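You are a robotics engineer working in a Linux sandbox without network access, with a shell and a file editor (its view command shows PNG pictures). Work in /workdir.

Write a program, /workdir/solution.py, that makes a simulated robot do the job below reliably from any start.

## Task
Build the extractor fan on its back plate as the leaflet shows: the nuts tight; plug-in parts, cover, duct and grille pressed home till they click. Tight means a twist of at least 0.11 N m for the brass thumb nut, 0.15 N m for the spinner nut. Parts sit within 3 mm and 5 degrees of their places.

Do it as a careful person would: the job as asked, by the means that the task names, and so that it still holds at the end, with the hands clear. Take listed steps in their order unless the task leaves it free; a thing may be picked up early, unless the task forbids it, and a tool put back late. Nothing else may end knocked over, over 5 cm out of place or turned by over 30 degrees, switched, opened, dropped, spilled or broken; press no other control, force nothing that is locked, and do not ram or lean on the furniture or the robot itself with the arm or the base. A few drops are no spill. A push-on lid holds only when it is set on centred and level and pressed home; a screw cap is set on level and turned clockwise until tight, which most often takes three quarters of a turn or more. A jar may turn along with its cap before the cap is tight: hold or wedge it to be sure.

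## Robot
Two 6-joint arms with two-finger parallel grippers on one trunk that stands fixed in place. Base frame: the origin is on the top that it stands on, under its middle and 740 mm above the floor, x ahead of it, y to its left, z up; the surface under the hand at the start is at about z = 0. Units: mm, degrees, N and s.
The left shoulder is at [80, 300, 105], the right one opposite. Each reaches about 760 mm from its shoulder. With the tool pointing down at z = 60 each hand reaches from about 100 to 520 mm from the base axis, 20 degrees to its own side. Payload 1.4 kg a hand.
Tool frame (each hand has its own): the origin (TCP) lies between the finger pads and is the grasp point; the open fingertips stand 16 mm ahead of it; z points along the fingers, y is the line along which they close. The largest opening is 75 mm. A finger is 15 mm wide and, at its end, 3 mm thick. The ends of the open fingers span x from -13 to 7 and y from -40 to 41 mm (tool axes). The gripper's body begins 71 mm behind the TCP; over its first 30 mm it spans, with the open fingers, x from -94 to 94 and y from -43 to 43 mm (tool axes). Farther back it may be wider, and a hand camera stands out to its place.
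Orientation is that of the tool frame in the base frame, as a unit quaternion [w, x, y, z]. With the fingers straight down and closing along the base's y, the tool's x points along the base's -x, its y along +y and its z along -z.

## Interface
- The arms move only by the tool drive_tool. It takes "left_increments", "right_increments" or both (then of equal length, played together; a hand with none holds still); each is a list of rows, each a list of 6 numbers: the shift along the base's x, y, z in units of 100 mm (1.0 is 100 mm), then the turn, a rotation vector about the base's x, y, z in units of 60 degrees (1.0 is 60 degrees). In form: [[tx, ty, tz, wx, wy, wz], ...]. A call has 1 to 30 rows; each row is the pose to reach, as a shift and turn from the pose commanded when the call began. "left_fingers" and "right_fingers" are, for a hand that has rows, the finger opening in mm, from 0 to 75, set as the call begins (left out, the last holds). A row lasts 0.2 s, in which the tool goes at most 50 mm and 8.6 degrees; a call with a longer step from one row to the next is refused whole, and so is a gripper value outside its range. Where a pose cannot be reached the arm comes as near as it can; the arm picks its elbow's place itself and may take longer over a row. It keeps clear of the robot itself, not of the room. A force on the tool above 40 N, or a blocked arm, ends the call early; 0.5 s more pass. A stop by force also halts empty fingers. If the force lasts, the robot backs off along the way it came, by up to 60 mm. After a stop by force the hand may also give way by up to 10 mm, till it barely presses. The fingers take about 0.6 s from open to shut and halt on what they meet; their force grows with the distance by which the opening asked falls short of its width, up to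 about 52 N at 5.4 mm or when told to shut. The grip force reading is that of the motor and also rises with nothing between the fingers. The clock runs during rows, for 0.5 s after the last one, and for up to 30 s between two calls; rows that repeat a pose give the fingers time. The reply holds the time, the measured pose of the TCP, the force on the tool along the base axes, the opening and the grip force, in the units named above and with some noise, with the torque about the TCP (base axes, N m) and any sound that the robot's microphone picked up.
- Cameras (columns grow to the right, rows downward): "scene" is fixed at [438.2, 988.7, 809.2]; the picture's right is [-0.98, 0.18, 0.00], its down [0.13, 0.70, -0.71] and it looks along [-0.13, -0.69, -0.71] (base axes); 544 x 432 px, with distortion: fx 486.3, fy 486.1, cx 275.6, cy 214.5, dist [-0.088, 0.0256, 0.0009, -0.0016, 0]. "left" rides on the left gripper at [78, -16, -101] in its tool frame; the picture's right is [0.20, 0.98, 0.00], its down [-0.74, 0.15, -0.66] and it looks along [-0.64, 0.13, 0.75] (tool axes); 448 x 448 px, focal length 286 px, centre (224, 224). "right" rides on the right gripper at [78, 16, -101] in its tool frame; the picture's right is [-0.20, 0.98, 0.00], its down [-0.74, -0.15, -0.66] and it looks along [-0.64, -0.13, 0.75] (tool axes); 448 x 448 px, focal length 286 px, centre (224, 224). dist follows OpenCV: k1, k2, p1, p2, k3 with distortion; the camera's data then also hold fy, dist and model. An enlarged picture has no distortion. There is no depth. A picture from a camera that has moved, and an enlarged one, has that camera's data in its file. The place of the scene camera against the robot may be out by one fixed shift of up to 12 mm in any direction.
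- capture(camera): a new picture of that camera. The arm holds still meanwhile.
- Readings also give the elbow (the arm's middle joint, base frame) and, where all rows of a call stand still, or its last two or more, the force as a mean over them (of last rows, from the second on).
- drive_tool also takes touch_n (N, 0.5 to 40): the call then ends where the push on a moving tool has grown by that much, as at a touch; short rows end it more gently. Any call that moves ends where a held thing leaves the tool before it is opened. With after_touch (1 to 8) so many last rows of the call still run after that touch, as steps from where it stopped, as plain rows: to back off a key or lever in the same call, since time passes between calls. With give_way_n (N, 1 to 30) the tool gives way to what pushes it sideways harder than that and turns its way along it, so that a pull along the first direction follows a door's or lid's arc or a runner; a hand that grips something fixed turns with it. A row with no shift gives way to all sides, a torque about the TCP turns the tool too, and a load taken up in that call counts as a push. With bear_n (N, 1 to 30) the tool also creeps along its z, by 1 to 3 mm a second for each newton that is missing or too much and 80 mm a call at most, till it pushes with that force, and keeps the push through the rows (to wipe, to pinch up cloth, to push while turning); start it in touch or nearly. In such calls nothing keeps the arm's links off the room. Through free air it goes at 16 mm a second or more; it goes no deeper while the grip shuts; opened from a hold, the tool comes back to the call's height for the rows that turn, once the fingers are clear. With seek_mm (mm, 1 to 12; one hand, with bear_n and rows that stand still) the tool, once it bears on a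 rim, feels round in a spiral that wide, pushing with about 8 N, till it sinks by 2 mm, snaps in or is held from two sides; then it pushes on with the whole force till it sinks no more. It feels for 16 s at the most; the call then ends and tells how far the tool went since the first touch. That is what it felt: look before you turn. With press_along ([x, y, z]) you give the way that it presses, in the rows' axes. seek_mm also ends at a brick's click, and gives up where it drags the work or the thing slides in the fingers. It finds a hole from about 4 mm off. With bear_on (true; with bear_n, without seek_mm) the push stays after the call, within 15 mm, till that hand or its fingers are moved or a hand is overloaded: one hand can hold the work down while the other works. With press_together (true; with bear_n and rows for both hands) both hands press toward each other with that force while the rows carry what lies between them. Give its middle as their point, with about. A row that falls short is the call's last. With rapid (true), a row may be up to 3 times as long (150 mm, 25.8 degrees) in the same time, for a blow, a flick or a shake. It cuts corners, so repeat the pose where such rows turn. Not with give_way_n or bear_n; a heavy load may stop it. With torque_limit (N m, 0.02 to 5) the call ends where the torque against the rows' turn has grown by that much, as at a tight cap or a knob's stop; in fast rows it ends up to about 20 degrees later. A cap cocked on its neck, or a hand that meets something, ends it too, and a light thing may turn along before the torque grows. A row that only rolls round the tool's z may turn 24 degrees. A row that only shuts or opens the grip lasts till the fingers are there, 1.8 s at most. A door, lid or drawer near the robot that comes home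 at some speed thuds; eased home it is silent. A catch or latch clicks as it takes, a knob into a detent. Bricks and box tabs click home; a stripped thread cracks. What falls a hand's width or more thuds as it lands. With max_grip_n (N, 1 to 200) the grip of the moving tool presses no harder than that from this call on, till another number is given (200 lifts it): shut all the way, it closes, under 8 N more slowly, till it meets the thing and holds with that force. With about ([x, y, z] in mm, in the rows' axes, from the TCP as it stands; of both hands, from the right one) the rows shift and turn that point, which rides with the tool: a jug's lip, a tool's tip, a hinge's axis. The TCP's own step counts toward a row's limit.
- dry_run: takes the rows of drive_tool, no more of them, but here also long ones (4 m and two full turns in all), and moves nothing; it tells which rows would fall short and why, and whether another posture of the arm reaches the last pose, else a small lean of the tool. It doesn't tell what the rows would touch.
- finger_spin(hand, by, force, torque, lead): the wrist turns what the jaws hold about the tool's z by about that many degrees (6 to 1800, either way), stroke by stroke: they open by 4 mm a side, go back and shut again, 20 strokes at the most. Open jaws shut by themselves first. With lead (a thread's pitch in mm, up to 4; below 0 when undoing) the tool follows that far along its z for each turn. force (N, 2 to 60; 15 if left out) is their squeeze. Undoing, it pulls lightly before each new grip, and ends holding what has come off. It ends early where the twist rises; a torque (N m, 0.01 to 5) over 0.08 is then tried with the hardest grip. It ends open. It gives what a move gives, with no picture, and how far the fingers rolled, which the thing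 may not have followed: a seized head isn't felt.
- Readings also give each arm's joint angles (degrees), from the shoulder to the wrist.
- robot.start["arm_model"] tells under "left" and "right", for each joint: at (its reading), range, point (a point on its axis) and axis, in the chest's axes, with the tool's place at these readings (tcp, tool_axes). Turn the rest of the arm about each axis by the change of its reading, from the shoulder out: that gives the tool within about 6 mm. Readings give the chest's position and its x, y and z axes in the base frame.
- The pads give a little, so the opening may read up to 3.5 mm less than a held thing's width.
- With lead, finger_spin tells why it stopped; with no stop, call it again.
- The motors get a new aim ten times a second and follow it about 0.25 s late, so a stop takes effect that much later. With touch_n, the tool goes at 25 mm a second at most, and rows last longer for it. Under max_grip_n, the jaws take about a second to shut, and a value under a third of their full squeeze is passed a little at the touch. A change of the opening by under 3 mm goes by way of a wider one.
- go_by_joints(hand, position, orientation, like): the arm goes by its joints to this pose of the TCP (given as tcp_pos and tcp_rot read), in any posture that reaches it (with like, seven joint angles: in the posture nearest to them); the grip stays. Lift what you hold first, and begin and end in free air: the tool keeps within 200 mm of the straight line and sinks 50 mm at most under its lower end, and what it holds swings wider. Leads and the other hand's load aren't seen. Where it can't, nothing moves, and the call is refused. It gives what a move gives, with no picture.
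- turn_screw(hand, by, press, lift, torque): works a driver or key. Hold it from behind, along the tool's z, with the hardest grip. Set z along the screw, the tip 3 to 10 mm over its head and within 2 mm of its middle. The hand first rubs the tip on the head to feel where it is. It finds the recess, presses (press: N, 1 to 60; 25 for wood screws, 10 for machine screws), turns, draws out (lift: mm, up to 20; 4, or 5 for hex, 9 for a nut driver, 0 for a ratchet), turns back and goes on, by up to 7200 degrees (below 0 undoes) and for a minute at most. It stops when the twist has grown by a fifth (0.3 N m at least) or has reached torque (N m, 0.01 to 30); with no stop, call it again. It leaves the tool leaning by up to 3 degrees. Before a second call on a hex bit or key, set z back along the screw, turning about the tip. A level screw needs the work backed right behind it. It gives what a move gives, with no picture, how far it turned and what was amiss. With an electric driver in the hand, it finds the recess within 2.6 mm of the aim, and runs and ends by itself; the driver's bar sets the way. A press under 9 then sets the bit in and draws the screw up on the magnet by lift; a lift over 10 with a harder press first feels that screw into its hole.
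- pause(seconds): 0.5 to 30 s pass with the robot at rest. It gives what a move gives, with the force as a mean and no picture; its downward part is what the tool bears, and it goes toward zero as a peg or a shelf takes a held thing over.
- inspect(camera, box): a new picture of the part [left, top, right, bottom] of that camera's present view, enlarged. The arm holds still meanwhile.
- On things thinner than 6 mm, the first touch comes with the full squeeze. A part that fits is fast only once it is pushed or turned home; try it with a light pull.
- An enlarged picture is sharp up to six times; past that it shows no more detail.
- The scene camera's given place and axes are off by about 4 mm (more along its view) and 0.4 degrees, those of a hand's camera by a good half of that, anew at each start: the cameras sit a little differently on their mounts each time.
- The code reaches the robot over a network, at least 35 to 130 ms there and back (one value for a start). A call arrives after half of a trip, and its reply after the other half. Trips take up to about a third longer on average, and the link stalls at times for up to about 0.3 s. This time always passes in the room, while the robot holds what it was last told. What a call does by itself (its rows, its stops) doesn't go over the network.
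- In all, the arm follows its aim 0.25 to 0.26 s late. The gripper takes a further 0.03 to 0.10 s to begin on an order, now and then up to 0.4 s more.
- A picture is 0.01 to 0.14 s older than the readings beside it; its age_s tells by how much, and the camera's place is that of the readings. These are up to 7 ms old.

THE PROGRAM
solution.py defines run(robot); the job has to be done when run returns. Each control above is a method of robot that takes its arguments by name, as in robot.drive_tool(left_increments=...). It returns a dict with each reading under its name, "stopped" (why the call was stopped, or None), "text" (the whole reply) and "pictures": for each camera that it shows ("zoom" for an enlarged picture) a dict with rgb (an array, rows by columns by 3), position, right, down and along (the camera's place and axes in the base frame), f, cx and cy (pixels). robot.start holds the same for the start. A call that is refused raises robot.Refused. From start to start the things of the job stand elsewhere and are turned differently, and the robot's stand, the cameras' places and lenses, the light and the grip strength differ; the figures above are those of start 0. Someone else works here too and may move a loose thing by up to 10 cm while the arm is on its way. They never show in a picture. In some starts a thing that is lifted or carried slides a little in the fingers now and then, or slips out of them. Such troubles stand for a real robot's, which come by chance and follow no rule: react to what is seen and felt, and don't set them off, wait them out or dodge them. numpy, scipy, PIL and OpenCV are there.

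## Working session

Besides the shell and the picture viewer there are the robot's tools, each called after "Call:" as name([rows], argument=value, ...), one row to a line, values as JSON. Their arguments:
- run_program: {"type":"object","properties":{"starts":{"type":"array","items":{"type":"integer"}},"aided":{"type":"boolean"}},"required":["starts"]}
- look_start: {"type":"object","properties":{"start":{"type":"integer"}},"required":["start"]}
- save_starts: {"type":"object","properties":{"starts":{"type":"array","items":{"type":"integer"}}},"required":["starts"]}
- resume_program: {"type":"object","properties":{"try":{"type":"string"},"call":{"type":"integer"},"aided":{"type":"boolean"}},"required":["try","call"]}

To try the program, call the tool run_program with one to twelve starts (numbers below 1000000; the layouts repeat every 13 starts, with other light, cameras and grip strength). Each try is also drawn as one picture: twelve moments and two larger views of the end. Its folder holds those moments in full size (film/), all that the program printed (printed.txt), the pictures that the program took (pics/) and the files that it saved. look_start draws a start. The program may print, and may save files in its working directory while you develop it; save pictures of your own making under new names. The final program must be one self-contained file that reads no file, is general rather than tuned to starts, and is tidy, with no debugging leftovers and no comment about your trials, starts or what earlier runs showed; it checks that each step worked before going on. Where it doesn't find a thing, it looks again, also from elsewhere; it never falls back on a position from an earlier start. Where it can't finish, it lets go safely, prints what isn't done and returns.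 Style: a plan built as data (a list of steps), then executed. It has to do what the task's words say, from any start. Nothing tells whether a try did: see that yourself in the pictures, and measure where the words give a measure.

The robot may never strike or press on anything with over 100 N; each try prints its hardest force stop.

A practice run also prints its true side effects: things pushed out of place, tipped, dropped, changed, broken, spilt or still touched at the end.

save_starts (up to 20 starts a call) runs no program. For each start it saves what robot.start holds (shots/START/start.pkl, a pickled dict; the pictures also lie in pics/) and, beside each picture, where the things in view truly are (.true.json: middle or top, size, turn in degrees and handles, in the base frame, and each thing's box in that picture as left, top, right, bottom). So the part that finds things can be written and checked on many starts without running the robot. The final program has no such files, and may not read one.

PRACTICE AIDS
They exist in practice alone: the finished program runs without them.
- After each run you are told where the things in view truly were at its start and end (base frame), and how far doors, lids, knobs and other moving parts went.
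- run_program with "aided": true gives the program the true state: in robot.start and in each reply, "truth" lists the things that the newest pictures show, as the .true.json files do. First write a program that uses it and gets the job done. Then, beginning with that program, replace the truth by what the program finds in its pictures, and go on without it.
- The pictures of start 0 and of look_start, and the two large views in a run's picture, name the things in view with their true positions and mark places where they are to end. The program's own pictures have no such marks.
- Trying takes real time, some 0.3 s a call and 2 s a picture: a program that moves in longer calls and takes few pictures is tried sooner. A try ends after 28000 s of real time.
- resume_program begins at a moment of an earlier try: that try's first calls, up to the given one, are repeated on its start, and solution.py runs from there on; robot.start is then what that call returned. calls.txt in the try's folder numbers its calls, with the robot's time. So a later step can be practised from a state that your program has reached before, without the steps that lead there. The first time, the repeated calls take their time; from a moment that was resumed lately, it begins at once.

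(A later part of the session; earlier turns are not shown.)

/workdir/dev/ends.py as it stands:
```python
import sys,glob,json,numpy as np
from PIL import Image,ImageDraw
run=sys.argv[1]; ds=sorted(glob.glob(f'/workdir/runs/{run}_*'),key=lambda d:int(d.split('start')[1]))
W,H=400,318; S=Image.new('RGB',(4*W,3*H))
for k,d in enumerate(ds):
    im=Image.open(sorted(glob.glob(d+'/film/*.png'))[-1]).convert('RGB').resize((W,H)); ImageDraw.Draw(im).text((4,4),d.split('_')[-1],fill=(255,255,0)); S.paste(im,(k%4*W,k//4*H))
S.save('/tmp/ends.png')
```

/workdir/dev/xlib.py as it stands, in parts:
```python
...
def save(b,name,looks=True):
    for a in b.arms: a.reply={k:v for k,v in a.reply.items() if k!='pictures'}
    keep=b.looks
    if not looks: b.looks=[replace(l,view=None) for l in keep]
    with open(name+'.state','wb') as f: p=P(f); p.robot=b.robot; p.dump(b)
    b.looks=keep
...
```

View /tmp/s.png

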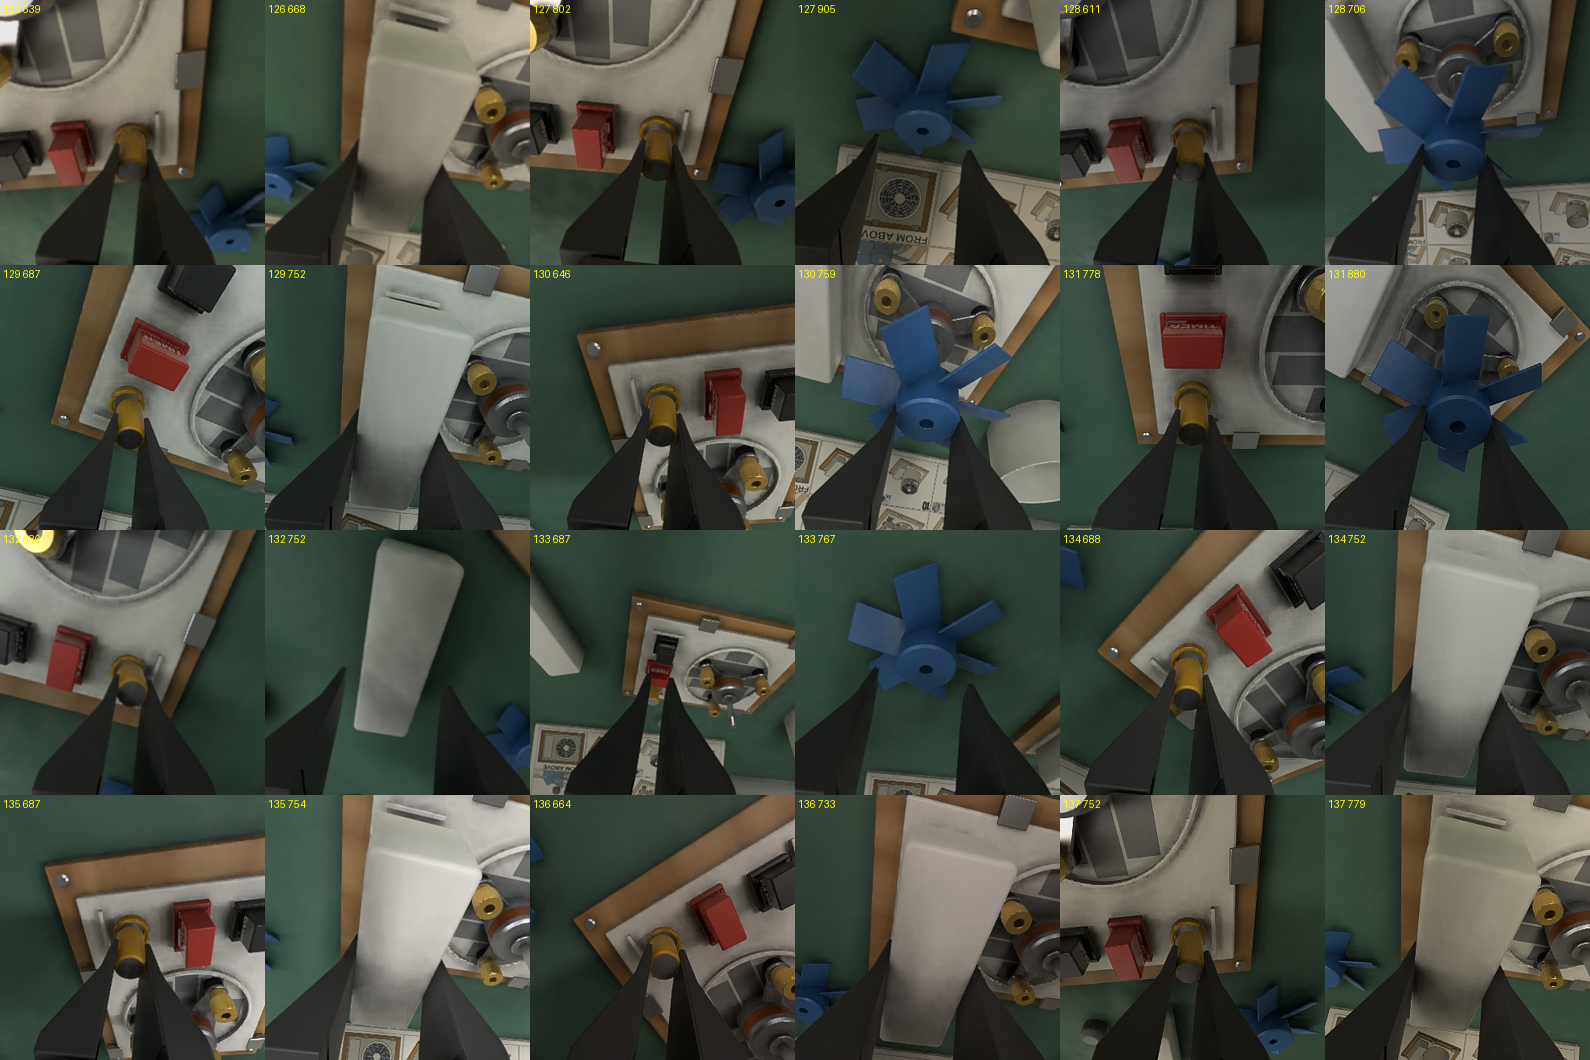

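Call:
run_program(starts=[138,139,140,141,142,143,144,145,146,147,148,149])

```text
start 138: the program ran to its end; ended at 1769 s after 983 calls; force stops 0; side effects: none; picture: runs/062_start138/film.png
truly, at the start (base frame, mm): motor grommet middle [153.0, 194.0, 5.0], turned 126.0 degrees; motor grommet middle [213.0, 164.0, 5.0], turned 26.0 degrees; motor grommet middle [318.0, 400.0, 5.0], turned 150.0 degrees; fan motor middle [386.0, -148.0, 39.0], turned 1.0 degrees; impeller middle [366.0, -18.0, 15.0], turned -2.0 degrees; brass thumb nut middle [299.0, -148.0, 11.0], turned -28.0 degrees; brass thumb nut middle [548.0, 194.0, 11.0], turned 50.0 degrees; brass thumb nut middle [479.0, -62.0, 11.0], turned -153.0 degrees; spinner nut middle [249.0, 247.0, 10.0], turned 176.0 degrees; motor capacitor middle [243.0, -172.0, 16.0], turned -47.0 degrees; timer module middle [648.0, -128.0, 15.0], turned -117.0 degrees; damp sensor middle [527.0, 121.0, 13.0], turned 84.0 degrees; wiring cover middle [451.0, -288.0, 21.0], turned -69.0 degrees; fan duct middle [461.0, 449.0, 46.0], turned 15.0 degrees; fan grille middle [178.0, 479.0, 12.0], turned -81.0 degrees; fan leaflet middle [711.0, 171.0, 133.0], turned -92.0 degrees
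truly, at the end (base frame, mm): fan motor middle [374.0, 230.0, 59.0], turned 30.0 degrees; impeller middle [380.0, 221.0, 71.0], turned -152.0 degrees; brass thumb nut middle [358.0, 258.0, 42.0], turned 0.0 degrees; brass thumb nut middle [358.0, 182.0, 42.0], turned -101.0 degrees; spinner nut middle [380.0, 221.0, 96.0], turned 144.0 degrees; wiring cover middle [380.0, 124.0, 39.0], turned 90.0 degrees; fan duct middle [380.0, 220.0, 64.0], turned -17.0 degrees; fan grille middle [380.0, 220.0, 116.0], turned -158.0 degrees
Fitted: grommet
Fitted: grommet
Fitted: grommet
Fitted: motor
Fitted: thumb nut
Fitted: thumb nut
Fitted: thumb nut
Fitted: damp sensor
Fitted: timer
Fitted: capacitor
Fitted: cover
Fitted: impeller
Fitted: spinner nut
Fitted: duct
Fitted: grille

start 139: the program ran to its end; ended at 1688 s after 885 calls; force stops 0; side effects: none; picture: runs/062_start139/film.png
truly, at the start (base frame, mm): motor grommet middle [422.0, 301.0, 5.0], turned 180.0 degrees; motor grommet middle [533.0, 183.0, 5.0], turned 163.0 degrees; motor grommet middle [173.0, -4.0, 5.0], turned -51.0 degrees; fan motor middle [347.0, 349.0, 39.0], turned 109.0 degrees; impeller middle [363.0, -139.0, 15.0], turned 71.0 degrees; brass thumb nut middle [307.0, 178.0, 11.0], turned -27.0 degrees; brass thumb nut middle [397.0, 250.0, 11.0], turned 116.0 degrees; brass thumb nut middle [217.0, -10.0, 11.0], turned -74.0 degrees; spinner nut middle [292.0, 231.0, 10.0], turned 161.0 degrees; timer module middle [290.0, -18.0, 15.0], turned -90.0 degrees; damp sensor middle [220.0, 163.0, 13.0], turned 15.0 degrees; wiring cover middle [140.0, -120.0, 21.0], turned -67.0 degrees; fan duct middle [712.0, 193.0, 46.0], turned -47.0 degrees; fan grille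 middle [492.0, 429.0, 12.0], turned -28.0 degrees; fan leaflet middle [620.0, -186.0, 133.0], turned -137.0 degrees
truly, at the end (base frame, mm): fan motor middle [428.0, 110.0, 59.0], turned -16.0 degrees; impeller middle [424.0, 99.0, 71.0], turned 103.0 degrees; brass thumb nut middle [436.0, 141.0, 42.0], turned -39.0 degrees; spinner nut middle [425.0, 99.0, 96.0], turned 132.0 degrees; wiring cover middle [356.0, 31.0, 39.0], turned -135.0 degrees; fan duct middle [424.0, 99.0, 64.0], turned -22.0 degrees; fan grille middle [424.0, 99.0, 116.0], turned -72.0 degrees; fan leaflet middle [620.0, -186.0, 133.0], turned -137.0 degrees
Fitted: grommet
Fitted: grommet
Fitted: grommet
Fitted: motor
Fitted: thumb nut
Fitted: thumb nut
Fitted: thumb nut
Fitted: damp sensor
Fitted: timer
Fitted: capacitor
Fitted: cover
Fitted: impeller
Fitted: spinner nut
Fitted: duct
Fitted: grille

start 140: the program ran to its end; ended at 1998 s after 1077 calls; force stops 0; side effects: none; picture: runs/062_start140/film.png
truly, at the start (base frame, mm): motor grommet middle [195.0, 209.0, 5.0], turned 104.0 degrees; motor grommet middle [644.0, 101.0, 5.0], turned 135.0 degrees; motor grommet middle [389.0, 253.0, 5.0], turned 117.0 degrees; fan motor middle [197.0, 17.0, 39.0], turned 14.0 degrees; impeller middle [462.0, -73.0, 15.0], turned -52.0 degrees; brass thumb nut middle [616.0, 53.0, 11.0], turned 9.0 degrees; brass thumb nut middle [512.0, 4.0, 11.0], turned -32.0 degrees; brass thumb nut middle [344.0, 275.0, 11.0], turned 140.0 degrees; spinner nut middle [327.0, 0.0, 10.0], turned -94.0 degrees; motor capacitor middle [306.0, 150.0, 16.0], turned -42.0 degrees; timer module middle [371.0, -121.0, 15.0], turned -123.0 degrees; damp sensor middle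 [297.0, -114.0, 13.0], turned 77.0 degrees; wiring cover middle [238.0, -232.0, 21.0], turned 73.0 degrees; fan duct middle [684.0, 253.0, 46.0], turned 136.0 degrees; fan grille middle [544.0, 370.0, 12.0], turned 108.0 degrees; fan leaflet middle [685.0, -112.0, 133.0], turned -138.0 degrees
truly, at the end (base frame, mm): fan motor middle [449.0, 132.0, 59.0], turned 105.0 degrees; impeller middle [460.0, 135.0, 71.0], turned 63.0 degrees; brass thumb nut middle [471.0, 177.0, 42.0], turned 54.0 degrees; spinner nut middle [460.0, 135.0, 96.0], turned -85.0 degrees; wiring cover middle [392.0, 66.0, 39.0], turned -135.0 degrees; fan duct middle [460.0, 134.0, 64.0], turned 73.0 degrees; fan grille middle [460.0, 134.0, 116.0], turned 73.0 degrees
Fitted: grommet
Fitted: grommet
Fitted: grommet
Fitted: motor
Fitted: thumb nut
Fitted: thumb nut
Fitted: thumb nut
Fitted: damp sensor
Fitted: timer
Fitted: capacitor
Fitted: cover
Fitted: impeller
Fitted: spinner nut
Fitted: duct
Fitted: grille

start 141: the program ran to its end; ended at 1692 s after 899 calls; force stops 1, the hardest at 40 N; side effects: none; picture: runs/062_start141/film.png
truly, at the start (base frame, mm): motor grommet middle [137.0, 248.0, 5.0], turned -113.0 degrees; motor grommet middle [266.0, 40.0, 5.0], turned 42.0 degrees; motor grommet middle [260.0, 199.0, 5.0], turned -137.0 degrees; fan motor middle [542.0, 137.0, 39.0], turned 3.0 degrees; impeller middle [368.0, -105.0, 15.0], turned -117.0 degrees; brass thumb nut middle [206.0, 66.0, 11.0], turned 152.0 degrees; brass thumb nut middle [149.0, 211.0, 11.0], turned 172.0 degrees; brass thumb nut middle [206.0, 209.0, 11.0], turned -104.0 degrees; spinner nut middle [308.0, -288.0, 10.0], turned -77.0 degrees; motor capacitor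 middle [246.0, -92.0, 16.0], turned -148.0 degrees; timer module middle [199.0, -46.0, 15.0], turned 30.0 degrees; damp sensor middle [120.0, 9.0, 13.0], turned -72.0 degrees; wiring cover middle [521.0, -200.0, 21.0], turned -64.0 degrees; fan duct middle [430.0, 442.0, 46.0], turned 101.0 degrees; fan grille middle [189.0, 542.0, 12.0], turned 53.0 degrees; fan leaflet middle [716.0, 203.0, 133.0], turned -90.0 degrees
truly, at the end (base frame, mm): fan motor middle [374.0, 230.0, 59.0], turned 30.0 degrees; impeller middle [379.0, 221.0, 71.0], turned -92.0 degrees; brass thumb nut middle [358.0, 182.0, 42.0], turned 156.0 degrees; brass thumb nut middle [358.0, 258.0, 42.0], turned 44.0 degrees; spinner nut middle [380.0, 220.0, 96.0], turned 18.0 degrees; wiring cover middle [380.0, 124.0, 39.0], turned 90.0 degrees; fan duct middle [380.0, 220.0, 64.0], turned 67.0 degrees; fan grille middle [380.0, 220.0, 116.0], turned -8.0 degrees
Fitted: grommet
Fitted: grommet
Fitted: grommet
Fitted: motor
Fitted: thumb nut
Fitted: thumb nut
Fitted: thumb nut
Trying again: the damp sensor needs another grip.
Fitted: damp sensor
Fitted: timer
Fitted: capacitor
Fitted: cover
Fitted: impeller
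Fitted: spinner nut
Fitted: duct
Fitted: grille

start 142: the program ran to its end; ended at 1820 s after 1023 calls; force stops 0; side effects: none; picture: runs/062_start142/film.png
truly, at the start (base frame, mm): motor grommet middle [386.0, 330.0, 5.0], turned -52.0 degrees; motor grommet middle [230.0, 200.0, 5.0], turned 165.0 degrees; motor grommet middle [140.0, -33.0, 5.0], turned 22.0 degrees; fan motor middle [230.0, 85.0, 39.0], turned -128.0 degrees; impeller middle [313.0, -66.0, 15.0], turned 36.0 degrees; brass thumb nut middle [175.0, 140.0, 11.0], turned 78.0 degrees; brass thumb nut middle [533.0, 99.0, 11.0], turned -141.0 degrees; brass thumb nut middle [510.0, 278.0, 11.0], turned 36.0 degrees; spinner nut middle [376.0, 432.0, 10.0], turned -110.0 degrees; motor capacitor middle [468.0, -7.0, 16.0], turned 174.0 degrees; timer module middle [97.0, -113.0, 15.0], turned -46.0 degrees; damp sensor middle [98.0, 27.0, 13.0], turned -119.0 degrees; wiring cover middle [173.0, -185.0, 21.0], turned -54.0 degrees; fan duct middle [718.0, 274.0, 46.0], turned -150.0 degrees; fan grille middle [606.0, 440.0, 12.0], turned -18.0 degrees; fan leaflet middle [600.0, -76.0, 133.0], turned -134.0 degrees
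truly, at the end (base frame, mm): fan motor middle [432.0, 162.0, 59.0], turned -136.0 degrees; impeller middle [424.0, 170.0, 71.0], turned -77.0 degrees; brass thumb nut middle [436.0, 212.0, 42.0], turned 70.0 degrees; spinner nut middle [425.0, 170.0, 96.0], turned -178.0 degrees; wiring cover middle [356.0, 102.0, 39.0], turned 45.0 degrees; fan duct middle [424.0, 170.0, 64.0], turned 171.0 degrees; fan grille middle [424.0, 170.0, 116.0], turned -56.0 degrees; fan leaflet middle [600.0, -76.0, 133.0], turned -134.0 degrees
Fitted: grommet
Fitted: grommet
Fitted: grommet
Fitted: motor
Fitted: thumb nut
Fitted: thumb nut
Trying again: the thumb nut has slipped in the fingers, or out of them.
Fitted: thumb nut
Fitted: damp sensor
Fitted: timer
Fitted: capacitor
Fitted: cover
Fitted: impeller
Fitted: spinner nut
Fitted: duct
Fitted: grille

start 143: the program ran to its end; ended at 1679 s after 901 calls; force stops 0; side effects: none; picture: runs/062_start143/film.png
truly, at the start (base frame, mm): motor grommet middle [252.0, 352.0, 5.0], turned 73.0 degrees; motor grommet middle [400.0, 339.0, 5.0], turned 39.0 degrees; motor grommet middle [610.0, 436.0, 5.0], turned 153.0 degrees; fan motor middle [245.0, 52.0, 39.0], turned 40.0 degrees; impeller middle [316.0, -96.0, 15.0], turned -38.0 degrees; brass thumb nut middle [526.0, 67.0, 11.0], turned 112.0 degrees; brass thumb nut middle [150.0, 112.0, 11.0], turned 102.0 degrees; brass thumb nut middle [346.0, 296.0, 11.0], turned 115.0 degrees; spinner nut middle [192.0, -131.0, 10.0], turned 129.0 degrees; motor capacitor middle [82.0, 89.0, 16.0], turned 66.0 degrees; timer module middle [209.0, 194.0, 15.0], turned -62.0 degrees; damp sensor middle [187.0, -57.0, 13.0], turned 21.0 degrees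; wiring cover middle [306.0, -297.0, 21.0], turned -86.0 degrees; fan duct middle [641.0, 231.0, 46.0], turned -76.0 degrees; fan grille middle [456.0, 463.0, 12.0], turned -57.0 degrees; fan leaflet middle [657.0, -66.0, 133.0], turned -135.0 degrees
truly, at the end (base frame, mm): fan motor middle [414.0, 168.0, 59.0], turned 105.0 degrees; impeller middle [424.0, 170.0, 71.0], turned -17.0 degrees; brass thumb nut middle [436.0, 212.0, 42.0], turned 115.0 degrees; spinner nut middle [424.0, 170.0, 96.0], turned 165.0 degrees; wiring cover middle [356.0, 102.0, 39.0], turned 44.0 degrees; fan duct middle [424.0, 170.0, 64.0], turned -107.0 degrees; fan grille middle [424.0, 170.0, 116.0], turned -105.0 degrees
Fitted: grommet
Fitted: grommet
Fitted: grommet
Fitted: motor
Fitted: thumb nut
Fitted: thumb nut
Fitted: thumb nut
Trying again: the damp sensor needs another grip.
Fitted: damp sensor
Fitted: timer
Trying again: the capacitor is not where it was.
Fitted: capacitor
Fitted: cover
Fitted: impeller
Fitted: spinner nut
Fitted: duct
Fitted: grille

start 144: the program ran to its end; ended at 1851 s after 1049 calls; force stops 0; side effects: none; picture: runs/062_start144/film.png
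truly, at the start (base frame, mm): motor grommet middle [504.0, 351.0, 5.0], turned -62.0 degrees; motor grommet middle [194.0, 237.0, 5.0], turned -144.0 degrees; fan motor middle [295.0, 32.0, 39.0], turned 56.0 degrees; impeller middle [449.0, 61.0, 15.0], turned -153.0 degrees; brass thumb nut middle [140.0, 279.0, 11.0], turned 92.0 degrees; brass thumb nut middle [373.0, 493.0, 11.0], turned 84.0 degrees; brass thumb nut middle [388.0, 434.0, 11.0], turned -151.0 degrees; spinner nut middle [160.0, 39.0, 10.0], turned -143.0 degrees; motor capacitor middle [485.0, -124.0, 16.0], turned 84.0 degrees; timer module middle [346.0, 135.0, 15.0], turned -75.0 degrees; damp sensor middle [158.0, -53.0, 13.0], turned 153.0 degrees; wiring cover middle [651.0, -29.0, 21.0], turned 16.0 degrees; fan duct middle [460.0, 530.0, 46.0], turned -90.0 degrees; fan grille middle [178.0, 555.0, 12.0], turned 131.0 degrees; fan leaflet middle [718.0, 271.0, 133.0], turned -92.0 degrees
truly, at the end (base frame, mm): fan motor middle [375.0, 330.0, 59.0], turned 30.0 degrees; impeller middle [381.0, 320.0, 71.0], turned 148.0 degrees; brass thumb nut middle [358.0, 282.0, 42.0], turned 139.0 degrees; brass thumb nut middle [358.0, 358.0, 42.0], turned 150.0 degrees; spinner nut middle [381.0, 320.0, 96.0], turned -91.0 degrees; wiring cover middle [380.0, 224.0, 39.0], turned 90.0 degrees; fan duct middle [380.0, 320.0, 64.0], turned -77.0 degrees; fan grille middle [380.0, 320.0, 116.0], turned 69.0 degrees
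Fitted: grommet
Fitted: grommet
Fitted: grommet
Fitted: motor
Fitted: thumb nut
Fitted: thumb nut
Fitted: thumb nut
Fitted: damp sensor
Fitted: timer
Fitted: capacitor
Trying again: the fingers do not get to the cover.
Fitted: cover
Fitted: impeller
Fitted: spinner nut
Fitted: duct
Fitted: grille

start 145: the program ran to its end; ended at 1848 s after 1012 calls; force stops 0; side effects: none; picture: runs/062_start145/film.png
truly, at the start (base frame, mm): motor grommet middle [535.0, 90.0, 5.0], turned 42.0 degrees; motor grommet middle [684.0, 339.0, 5.0], turned -63.0 degrees; motor grommet middle [256.0, 236.0, 5.0], turned 84.0 degrees; fan motor middle [132.0, 204.0, 39.0], turned -45.0 degrees; impeller middle [301.0, -105.0, 15.0], turned -54.0 degrees; brass thumb nut middle [268.0, 6.0, 11.0], turned 104.0 degrees; brass thumb nut middle [462.0, 256.0, 11.0], turned -103.0 degrees; brass thumb nut middle [235.0, -15.0, 11.0], turned 99.0 degrees; spinner nut middle [252.0, 176.0, 10.0], turned 94.0 degrees; motor capacitor middle [76.0, 16.0, 16.0], turned -148.0 degrees; timer module middle [131.0, -64.0, 15.0], turned -139.0 degrees; damp sensor middle [159.0, -118.0, 13.0], turned -116.0 degrees; wiring cover middle [273.0, -254.0, 21.0], turned 24.0 degrees; fan duct middle [602.0, 219.0, 46.0], turned -132.0 degrees; fan grille middle [327.0, 446.0, 12.0], turned -84.0 degrees; fan leaflet middle [597.0, -116.0, 133.0], turned -131.0 degrees
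truly, at the end (base frame, mm): motor grommet middle [400.0, 177.0, 23.0], turned 59.0 degrees; fan motor middle [392.0, 145.0, 59.0], turned -16.0 degrees; impeller middle [389.0, 134.0, 71.0], turned -17.0 degrees; brass thumb nut middle [420.0, 103.0, 42.0], turned 104.0 degrees; brass thumb nut middle [346.0, 123.0, 42.0], turned -121.0 degrees; brass thumb nut middle [400.0, 177.0, 42.0], turned 112.0 degrees; spinner nut middle [389.0, 134.0, 96.0], turned 86.0 degrees; wiring cover middle [321.0, 66.0, 39.0], turned -135.0 degrees; fan duct middle [389.0, 134.0, 64.0], turned -160.0 degrees; fan grille middle [389.0, 134.0, 116.0], turned -139.0 degrees; fan leaflet middle [597.0, -116.0, 133.0], turned -131.0 degrees
Fitted: grommet
Fitted: grommet
Fitted: grommet
Trying again: the motor has swung between the fingers.
Fitted: motor
Fitted: thumb nut
Fitted: thumb nut
Fitted: thumb nut
Fitted: damp sensor
Fitted: timer
Fitted: capacitor
Fitted: cover
Fitted: impeller
Fitted: spinner nut
Fitted: duct
Fitted: grille

start 146: the program ran to its end; ended at 1852 s after 1024 calls; force stops 0; side effects: none; picture: runs/062_start146/film.png
truly, at the start (base frame, mm): motor grommet middle [234.0, 251.0, 5.0], turned 10.0 degrees; motor grommet middle [102.0, 124.0, 5.0], turned -98.0 degrees; motor grommet middle [332.0, 276.0, 5.0], turned 122.0 degrees; fan motor middle [206.0, 86.0, 39.0], turned -119.0 degrees; impeller middle [204.0, -340.0, 15.0], turned 154.0 degrees; brass thumb nut middle [314.0, 237.0, 11.0], turned -44.0 degrees; brass thumb nut middle [487.0, 191.0, 11.0], turned 138.0 degrees; brass thumb nut middle [590.0, -5.0, 11.0], turned 2.0 degrees; spinner nut middle [499.0, -54.0, 10.0], turned -75.0 degrees; motor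 capacitor middle [13.0, -109.0, 16.0], turned 167.0 degrees; timer module middle [103.0, -10.0, 15.0], turned 12.0 degrees; damp sensor middle [123.0, -81.0, 13.0], turned 7.0 degrees; wiring cover middle [312.0, -72.0, 21.0], turned 69.0 degrees; fan duct middle [639.0, 209.0, 46.0], turned -50.0 degrees; fan grille middle [510.0, 377.0, 12.0], turned 91.0 degrees; fan leaflet middle [587.0, -204.0, 133.0], turned -131.0 degrees
truly, at the end (base frame, mm): fan motor middle [427.0, 111.0, 59.0], turned -15.0 degrees; impeller middle [424.0, 100.0, 71.0], turned -77.0 degrees; brass thumb nut middle [436.0, 141.0, 42.0], turned 66.0 degrees; spinner nut middle [424.0, 100.0, 96.0], turned -29.0 degrees; wiring cover middle [356.0, 31.0, 39.0], turned 45.0 degrees; fan duct middle [424.0, 99.0, 64.0], turned -82.0 degrees; fan grille middle [424.0, 99.0, 116.0], turned 45.0 degrees; fan leaflet middle [587.0, -204.0, 133.0], turned -131.0 degrees
Fitted: grommet
Fitted: grommet
Fitted: grommet
Fitted: motor
Fitted: thumb nut
Fitted: thumb nut
Fitted: thumb nut
Fitted: damp sensor
Fitted: timer
Fitted: capacitor
Fitted: cover
Trying again: the impeller has slipped in the fingers, or out of them.
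Fitted: impeller
Fitted: spinner nut
Fitted: duct
Fitted: grille

start 147: the program ran to its end; ended at 2064 s after 1187 calls; force stops 0; side effects: none; picture: runs/062_start147/film.png
truly, at the start (base frame, mm): motor grommet middle [271.0, 340.0, 5.0], turned 106.0 degrees; motor grommet middle [439.0, 341.0, 5.0], turned 10.0 degrees; motor grommet middle [379.0, 416.0, 5.0], turned 18.0 degrees; fan motor middle [120.0, -8.0, 39.0], turned 154.0 degrees; impeller middle [459.0, -1.0, 15.0], turned 180.0 degrees; brass thumb nut middle [278.0, -38.0, 11.0], turned 77.0 degrees; brass thumb nut middle [280.0, -176.0, 11.0], turned 101.0 degrees; brass thumb nut middle [101.0, 134.0, 11.0], turned -10.0 degrees; spinner nut middle [345.0, -160.0, 10.0], turned 105.0 degrees; motor capacitor middle [280.0, 68.0, 16.0], turned 81.0 degrees; timer module middle [517.0, 86.0, 15.0], turned -21.0 degrees; damp sensor middle [633.0, -142.0, 13.0], turned -95.0 degrees; wiring cover middle [452.0, -134.0, 21.0], turned -93.0 degrees; fan duct middle [488.0, 490.0, 46.0], turned -9.0 degrees; fan grille middle [219.0, 571.0, 12.0], turned 62.0 degrees; fan leaflet middle [711.0, 186.0, 133.0], turned -89.0 degrees
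truly, at the end (base frame, mm): fan motor middle [391.0, 220.0, 59.0], turned -90.0 degrees; impeller middle [380.0, 221.0, 71.0], turned 148.0 degrees; brass thumb nut middle [358.0, 258.0, 42.0], turned 69.0 degrees; brass thumb nut middle [358.0, 182.0, 42.0], turned 158.0 degrees; spinner nut middle [380.0, 220.0, 96.0], turned 179.0 degrees; wiring cover middle [380.0, 124.0, 39.0], turned 90.0 degrees; fan duct middle [380.0, 220.0, 64.0], turned -19.0 degrees; fan grille middle [380.0, 220.0, 116.0], turned -14.0 degrees
Fitted: grommet
Fitted: grommet
Trying again: the grommet is not where it was.
Fitted: grommet
Fitted: motor
Fitted: thumb nut
Fitted: thumb nut
Fitted: thumb nut
Trying again: the damp sensor needs another grip.
Fitted: damp sensor
Fitted: timer
Trying again: the capacitor has slipped in the fingers, or out of them.
Trying again: the capacitor needs another grip.
Trying again: the capacitor needs another grip.
Fitted: capacitor
Fitted: cover
Trying again: the impeller has slipped in the fingers, or out of them.
Fitted: impeller
Fitted: spinner nut
Fitted: duct
Fitted: grille

start 148: the program ran to its end; ended at 1765 s after 965 calls; force stops 0; side effects: none; picture: runs/062_start148/film.png
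truly, at the start (base frame, mm): motor grommet middle [189.0, 42.0, 5.0], turned 41.0 degrees; motor grommet middle [207.0, 285.0, 5.0], turned 48.0 degrees; motor grommet middle [240.0, 136.0, 5.0], turned -29.0 degrees; fan motor middle [310.0, -127.0, 39.0], turned 47.0 degrees; impeller middle [468.0, -141.0, 15.0], turned -76.0 degrees; brass thumb nut middle [122.0, -52.0, 11.0], turned 3.0 degrees; brass thumb nut middle [536.0, 159.0, 11.0], turned -56.0 degrees; brass thumb nut middle [177.0, -49.0, 11.0], turned -22.0 degrees; spinner nut middle [104.0, 73.0, 10.0], turned 154.0 degrees; motor capacitor middle [274.0, -216.0, 16.0], turned -171.0 degrees; timer module middle [253.0, -6.0, 15.0], turned 46.0 degrees; damp sensor middle [479.0, -294.0, 13.0], turned -10.0 degrees; wiring cover middle [653.0, -79.0, 21.0], turned 99.0 degrees; fan duct middle [467.0, 339.0, 46.0], turned 44.0 degrees; fan grille middle [258.0, 439.0, 12.0], turned 7.0 degrees; fan leaflet middle [714.0, 187.0, 133.0], turned -88.0 degrees
truly, at the end (base frame, mm): fan motor middle [375.0, 129.0, 59.0], turned 30.0 degrees; impeller middle [380.0, 120.0, 71.0], turned 88.0 degrees; brass thumb nut middle [424.0, 120.0, 42.0], turned 34.0 degrees; brass thumb nut middle [358.0, 82.0, 42.0], turned -83.0 degrees; brass thumb nut middle [358.0, 158.0, 42.0], turned -20.0 degrees; spinner nut middle [380.0, 120.0, 96.0], turned -172.0 degrees; wiring cover middle [380.0, 24.0, 39.0], turned -90.0 degrees; fan duct middle [380.0, 120.0, 64.0], turned 13.0 degrees; fan grille middle [380.0, 120.0, 116.0], turned -58.0 degrees
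Fitted: grommet
Fitted: grommet
Fitted: grommet
Fitted: motor
Fitted: thumb nut
Fitted: thumb nut
Fitted: thumb nut
Trying again: the damp sensor needs another grip.
Fitted: damp sensor
Fitted: timer
Trying again: the capacitor is not where it was.
Fitted: capacitor
Fitted: cover
Fitted: impeller
Fitted: spinner nut
Fitted: duct
Fitted: grille

start 149: the program ran to its end; ended at 1738 s after 970 calls; force stops 0; side effects: none; picture: runs/062_start149/film.png
truly, at the start (base frame, mm): motor grommet middle [278.0, 73.0, 5.0], turned -43.0 degrees; motor grommet middle [458.0, 551.0, 5.0], turned 62.0 degrees; motor grommet middle [321.0, 37.0, 5.0], turned -57.0 degrees; fan motor middle [374.0, -87.0, 39.0], turned 68.0 degrees; impeller middle [510.0, 14.0, 15.0], turned 166.0 degrees; brass thumb nut middle [244.0, 250.0, 11.0], turned 15.0 degrees; brass thumb nut middle [222.0, 107.0, 11.0], turned -133.0 degrees; brass thumb nut middle [540.0, 296.0, 11.0], turned 124.0 degrees; spinner nut middle [229.0, 188.0, 10.0], turned 5.0 degrees; motor capacitor middle [267.0, -203.0, 16.0], turned 115.0 degrees; timer module middle [504.0, 171.0, 15.0], turned -81.0 degrees; damp sensor middle [233.0, -16.0, 13.0], turned 116.0 degrees; wiring cover middle [534.0, -175.0, 21.0], turned 17.0 degrees; fan duct middle [501.0, 422.0, 46.0], turned -130.0 degrees; fan grille middle [303.0, 425.0, 12.0], turned 76.0 degrees
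truly, at the end (base frame, mm): fan motor middle [375.0, 230.0, 59.0], turned 30.0 degrees; impeller middle [380.0, 220.0, 71.0], turned 34.0 degrees; brass thumb nut middle [358.0, 182.0, 42.0], turned -44.0 degrees; brass thumb nut middle [358.0, 258.0, 42.0], turned -138.0 degrees; spinner nut middle [380.0, 220.0, 96.0], turned -8.0 degrees; wiring cover middle [380.0, 124.0, 39.0], turned 90.0 degrees; fan duct middle [380.0, 220.0, 64.0], turned -123.0 degrees; fan grille middle [380.0, 220.0, 116.0], turned 36.0 degrees
Fitted: grommet
Fitted: grommet
Fitted: grommet
Fitted: motor
Fitted: thumb nut
Fitted: thumb nut
Fitted: thumb nut
Fitted: damp sensor
Fitted: timer
Fitted: capacitor
Fitted: cover
Fitted: impeller
Fitted: spinner nut
Fitted: duct
Fitted: grille
```

```bash
cd /workdir && python dev/ends.py 062; grep -v -E "^[0-9]+ [0-9.]+ s [a-z_]+$" runs/062_start141/calls.txt | head; echo; grep -n -B2 -A1 -E "go_by_joints" runs/062_start141/calls.txt | tr '\n' ';' | cut -c1-2500; echo; for s in 142 146 147; do echo $s; ls runs/062_start$s/pics | grep "scene.png" | sort -n | tr '\n' ' '; done
```

```text
1:1 0.8 s go_by_joints;2-2 3.7 s drive_tool;3:3 4.5 s go_by_joints;4-4 7.3 s drive_tool;--;729-729 1355.9 s drive_tool;730-730 1358.2 s drive_tool;731:731 1359.0 s go_by_joints;732-732 1359.2 s dry_run;

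142
000_scene.png 146
000_scene.png 147
000_scene.png 
```

View /tmp/ends.png

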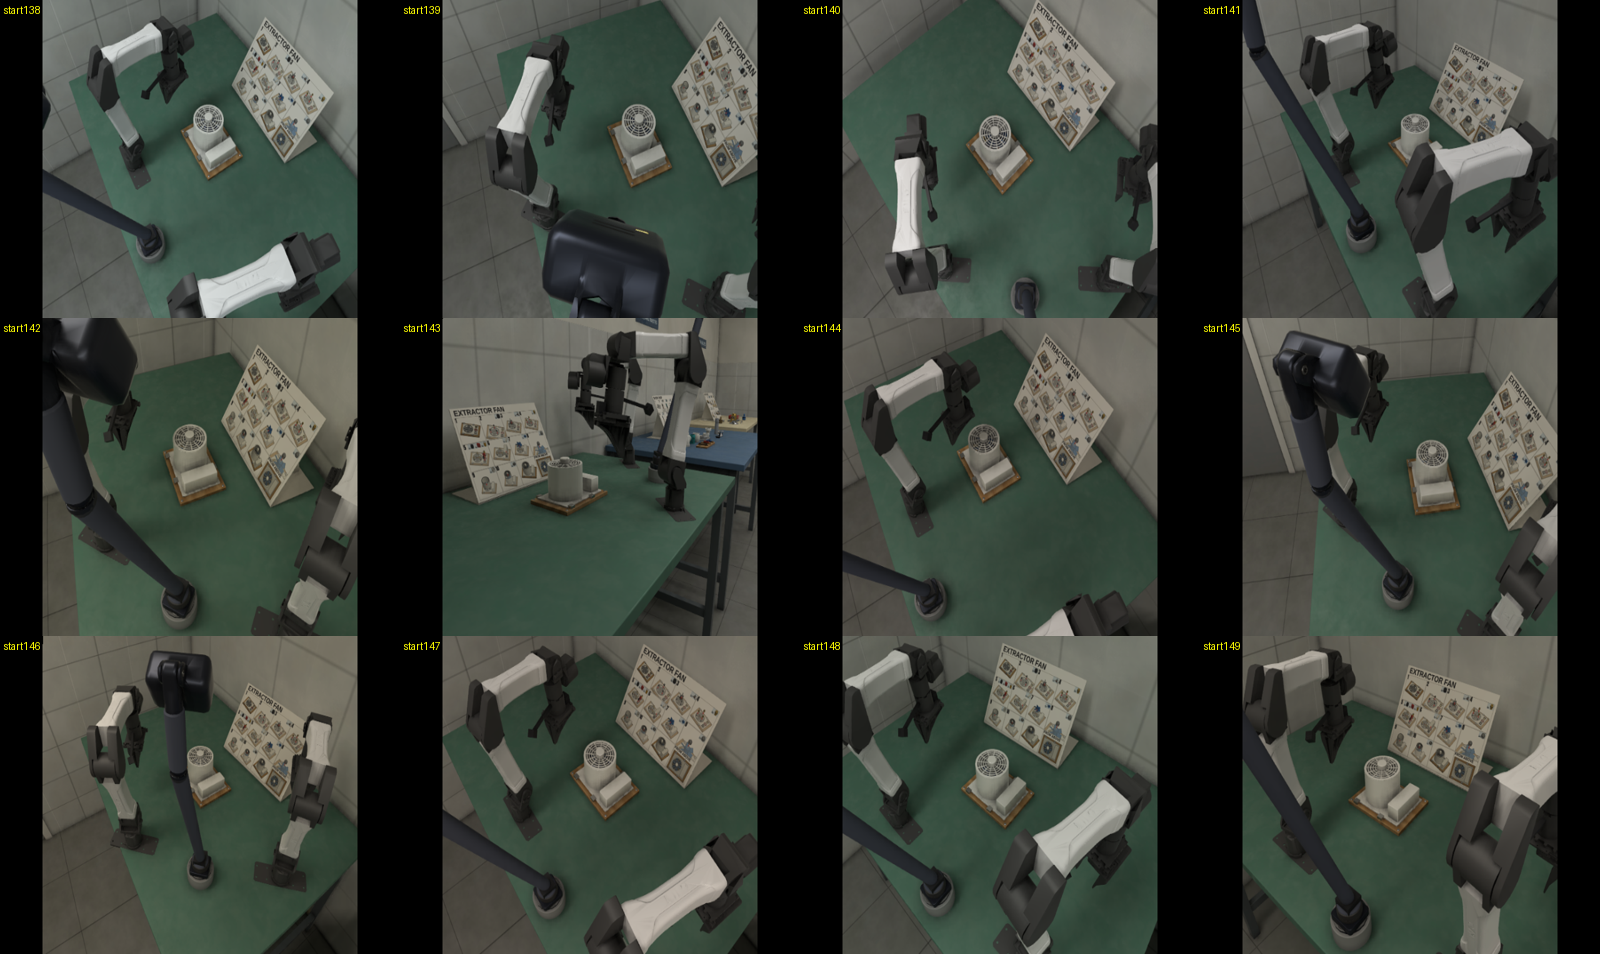

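```bash
cd /workdir && sed -n 712,738p runs/062_start141/calls.txt | tr '\n' ';'; python - <<'E'
from PIL import Image,ImageDraw
import glob,os,numpy as np,cv2
def pics(s):
    fs=sorted((int(os.path.basename(f).split('_')[0]),f) for f in glob.glob(f'runs/062_start{s}/pics/*.png') if not os.path.basename(f).startswith('000'))
    calls=[l.split() for l in open(f'runs/062_start{s}/calls.txt')]
    cs=[int(c[0]) for c in calls if c[-1] in('capture','inspect')]
    print(s,len(fs),len(cs)); return list(zip(cs,[f for n,f in fs]))
p=pics(141); sel=[x for x in p if 700<=x[0]<=740][-12:]
S=Image.new('RGB',(6*260,2*260))
for k,(c,f) in enumerate(sel):
    im=Image.open(f).convert('RGB').resize((260,260)); ImageDraw.Draw(im).text((3,3),f'call {c}',fill=(255,255,0)); S.paste(im,(k%6*260,k//6*260))
S.save('/tmp/s.png')
rows=[]
for s,a,b in ((142,440,540),(146,740,860),(147,620,760),(147,880,1010)):
    sel=[x for x in pics(s) if a<=x[0]<=b and 'zoom' not in x[1]][:24]; rows.append((s,sel))
S=Image.new('RGB',(12*135,8*135))
for r,(s,sel) in enumerate(rows):
    for k,(c,f) in enumerate(sel):
        im=Image.open(f).convert('RGB').resize((135,135)); ImageDraw.Draw(im).text((3,3),f'{s} {c}',fill=(255,255,0)); S.paste(im,(k%12*135,(2*r+k//12)*135))
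S.save('/tmp/d.png')
E
```

```text
712 1333.3 s drive_tool;713 1334.6 s drive_tool;714 1336.2 s drive_tool;715 1338.4 s drive_tool;716 1338.5 s inspect;717 1338.7 s dry_run;718 1341.4 s drive_tool;719 1342.5 s dry_run;720 1342.7 s dry_run;721 1342.8 s dry_run;722 1348.1 s drive_tool;723 1348.2 s inspect;724 1348.4 s capture;725 1350.9 s drive_tool;726 1352.0 s drive_tool;727 1353.5 s drive_tool;728 1354.7 s drive_tool;729 1355.9 s drive_tool;730 1358.2 s drive_tool;731 1359.0 s go_by_joints;732 1359.2 s dry_run;733 1364.4 s drive_tool;734 1364.8 s dry_run;735 1365.2 s dry_run;736 1365.3 s dry_run;737 1370.4 s drive_tool;738 1370.5 s inspect;141 186 186
142 197 197
146 188 188
147 229 229
147 229 229
```

View /tmp/s.png

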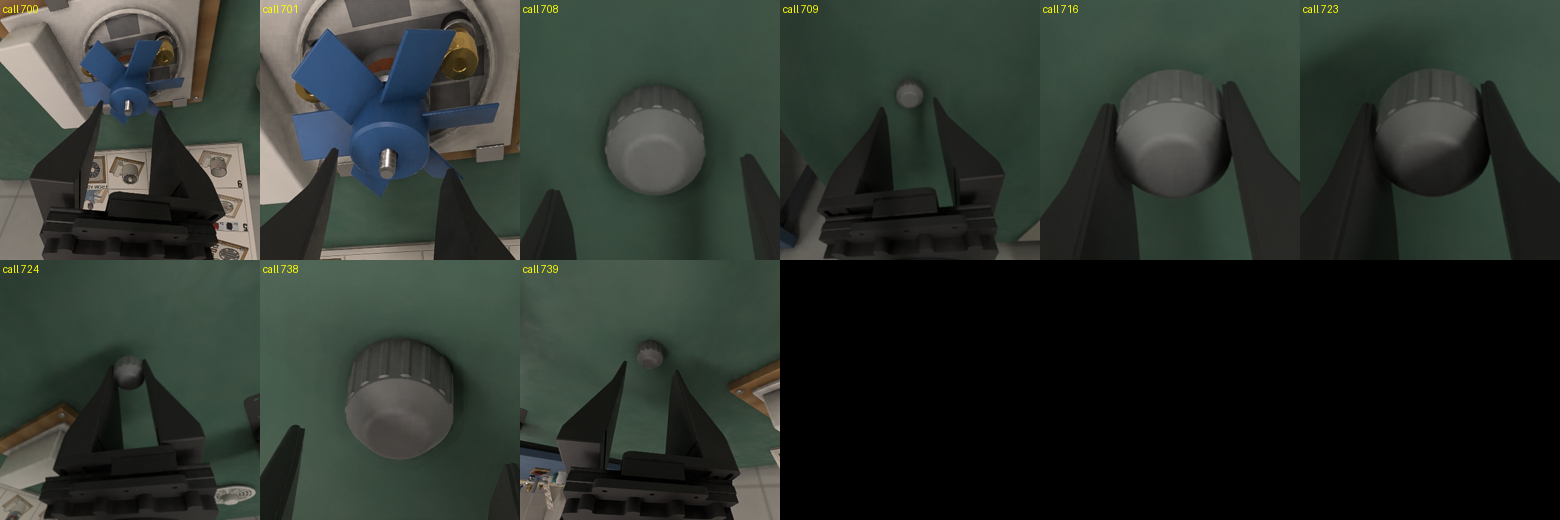

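View /tmp/d.png

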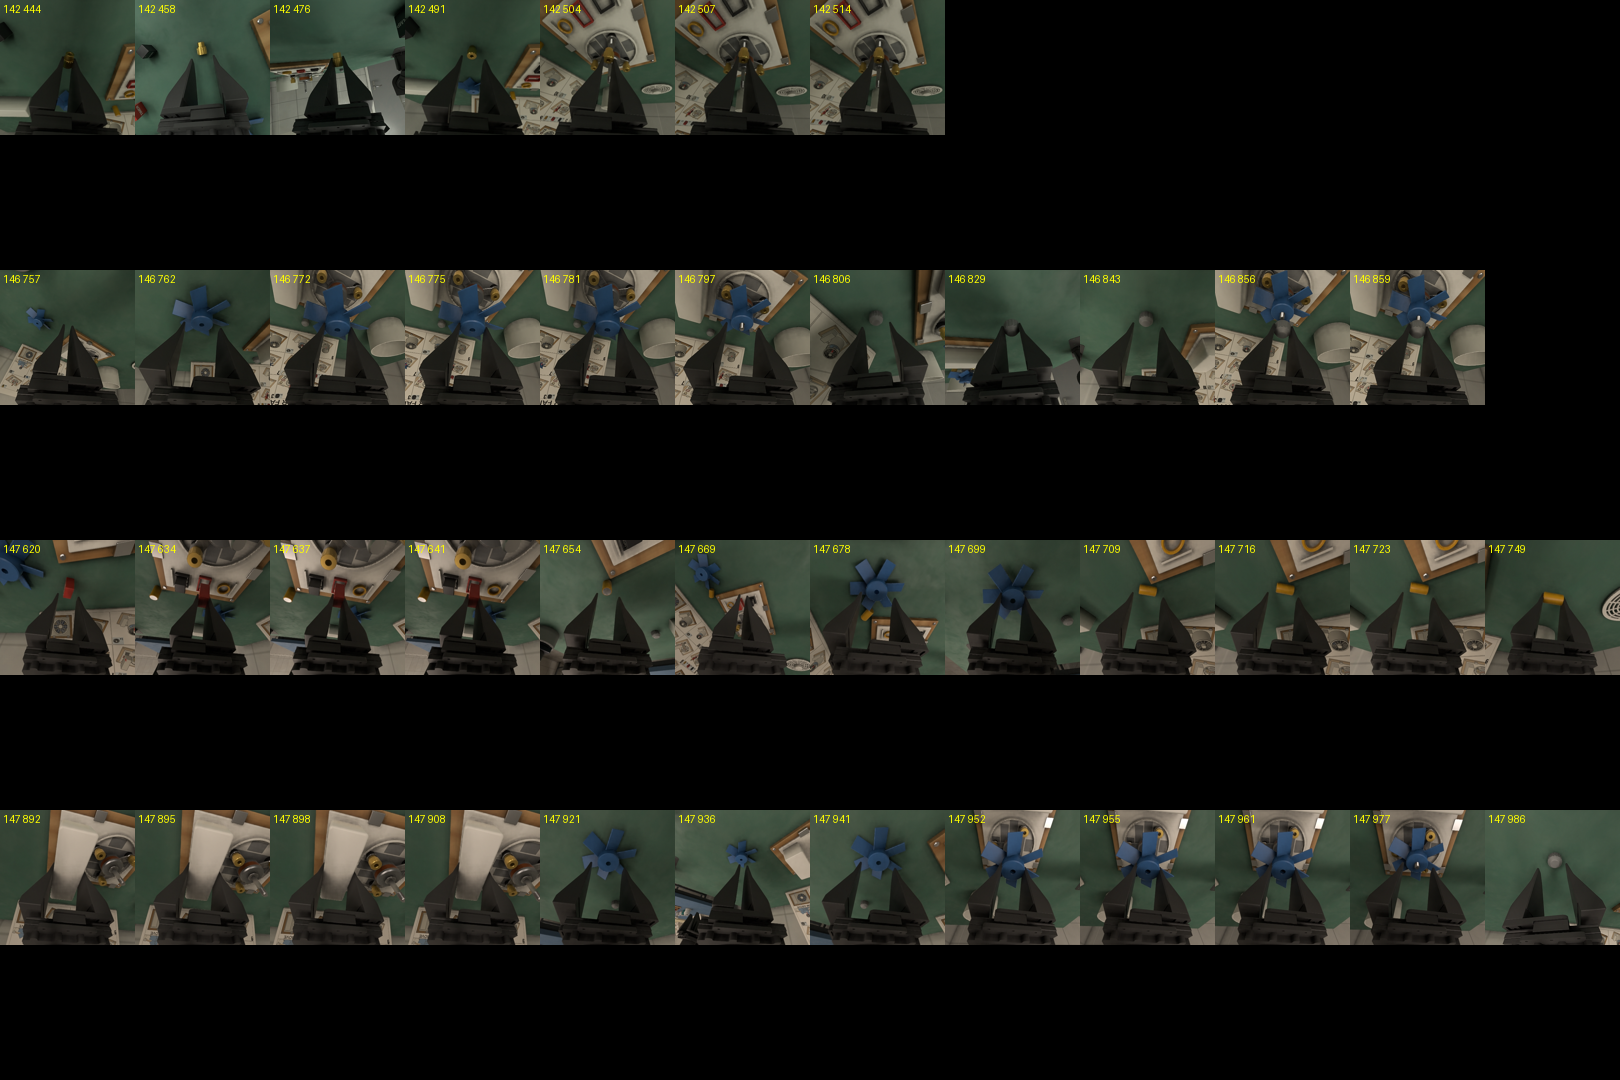

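```bash
cd /workdir && cmp solution.py runs/062_start149/solution.py && echo identical; head -30 solution.py; grep -n -i -E "open\(|pickle|truth|imwrite|\.save|sys\.|debug|TODO|start [0-9]|trial" solution.py; grep -c "print(" solution.py
```

```text
identical
"""Builds the extractor fan on its back plate, in the order of the leaflet.

Everything is found with the hand cameras, by fitting solid models to the edges in their pictures.
The back plate serves as the gauge that shows where the hands truly are.
Lengths are in mm, joint angles in degrees; a pose is a 4 x 4 matrix.
"""
from collections import deque
from contextlib import suppress
from dataclasses import dataclass, replace
from functools import cached_property, lru_cache, partial
from heapq import heappop, heappush
from itertools import islice, product

import cv2
import numpy as np
from scipy.spatial import ConvexHull
from scipy.spatial.transform import Rotation

# ---------------------------------------------------------------------------------------------- geometry

X, Y, Z = np.eye(3)
DOWN = np.diag([-1.0, 1.0, -1.0])


def norm(v):
    return np.linalg.norm(v, axis=-1)


def unit(v):
    return v / np.maximum(norm(v), 1e-12)[..., None]
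1549:    def trial(self, kind, rest, seed, evidence, reach, others):
1582:                    part = self.trial(kind, rest, patch[near][tiles == tile].mean(0), evidence, reach, others)
5
```

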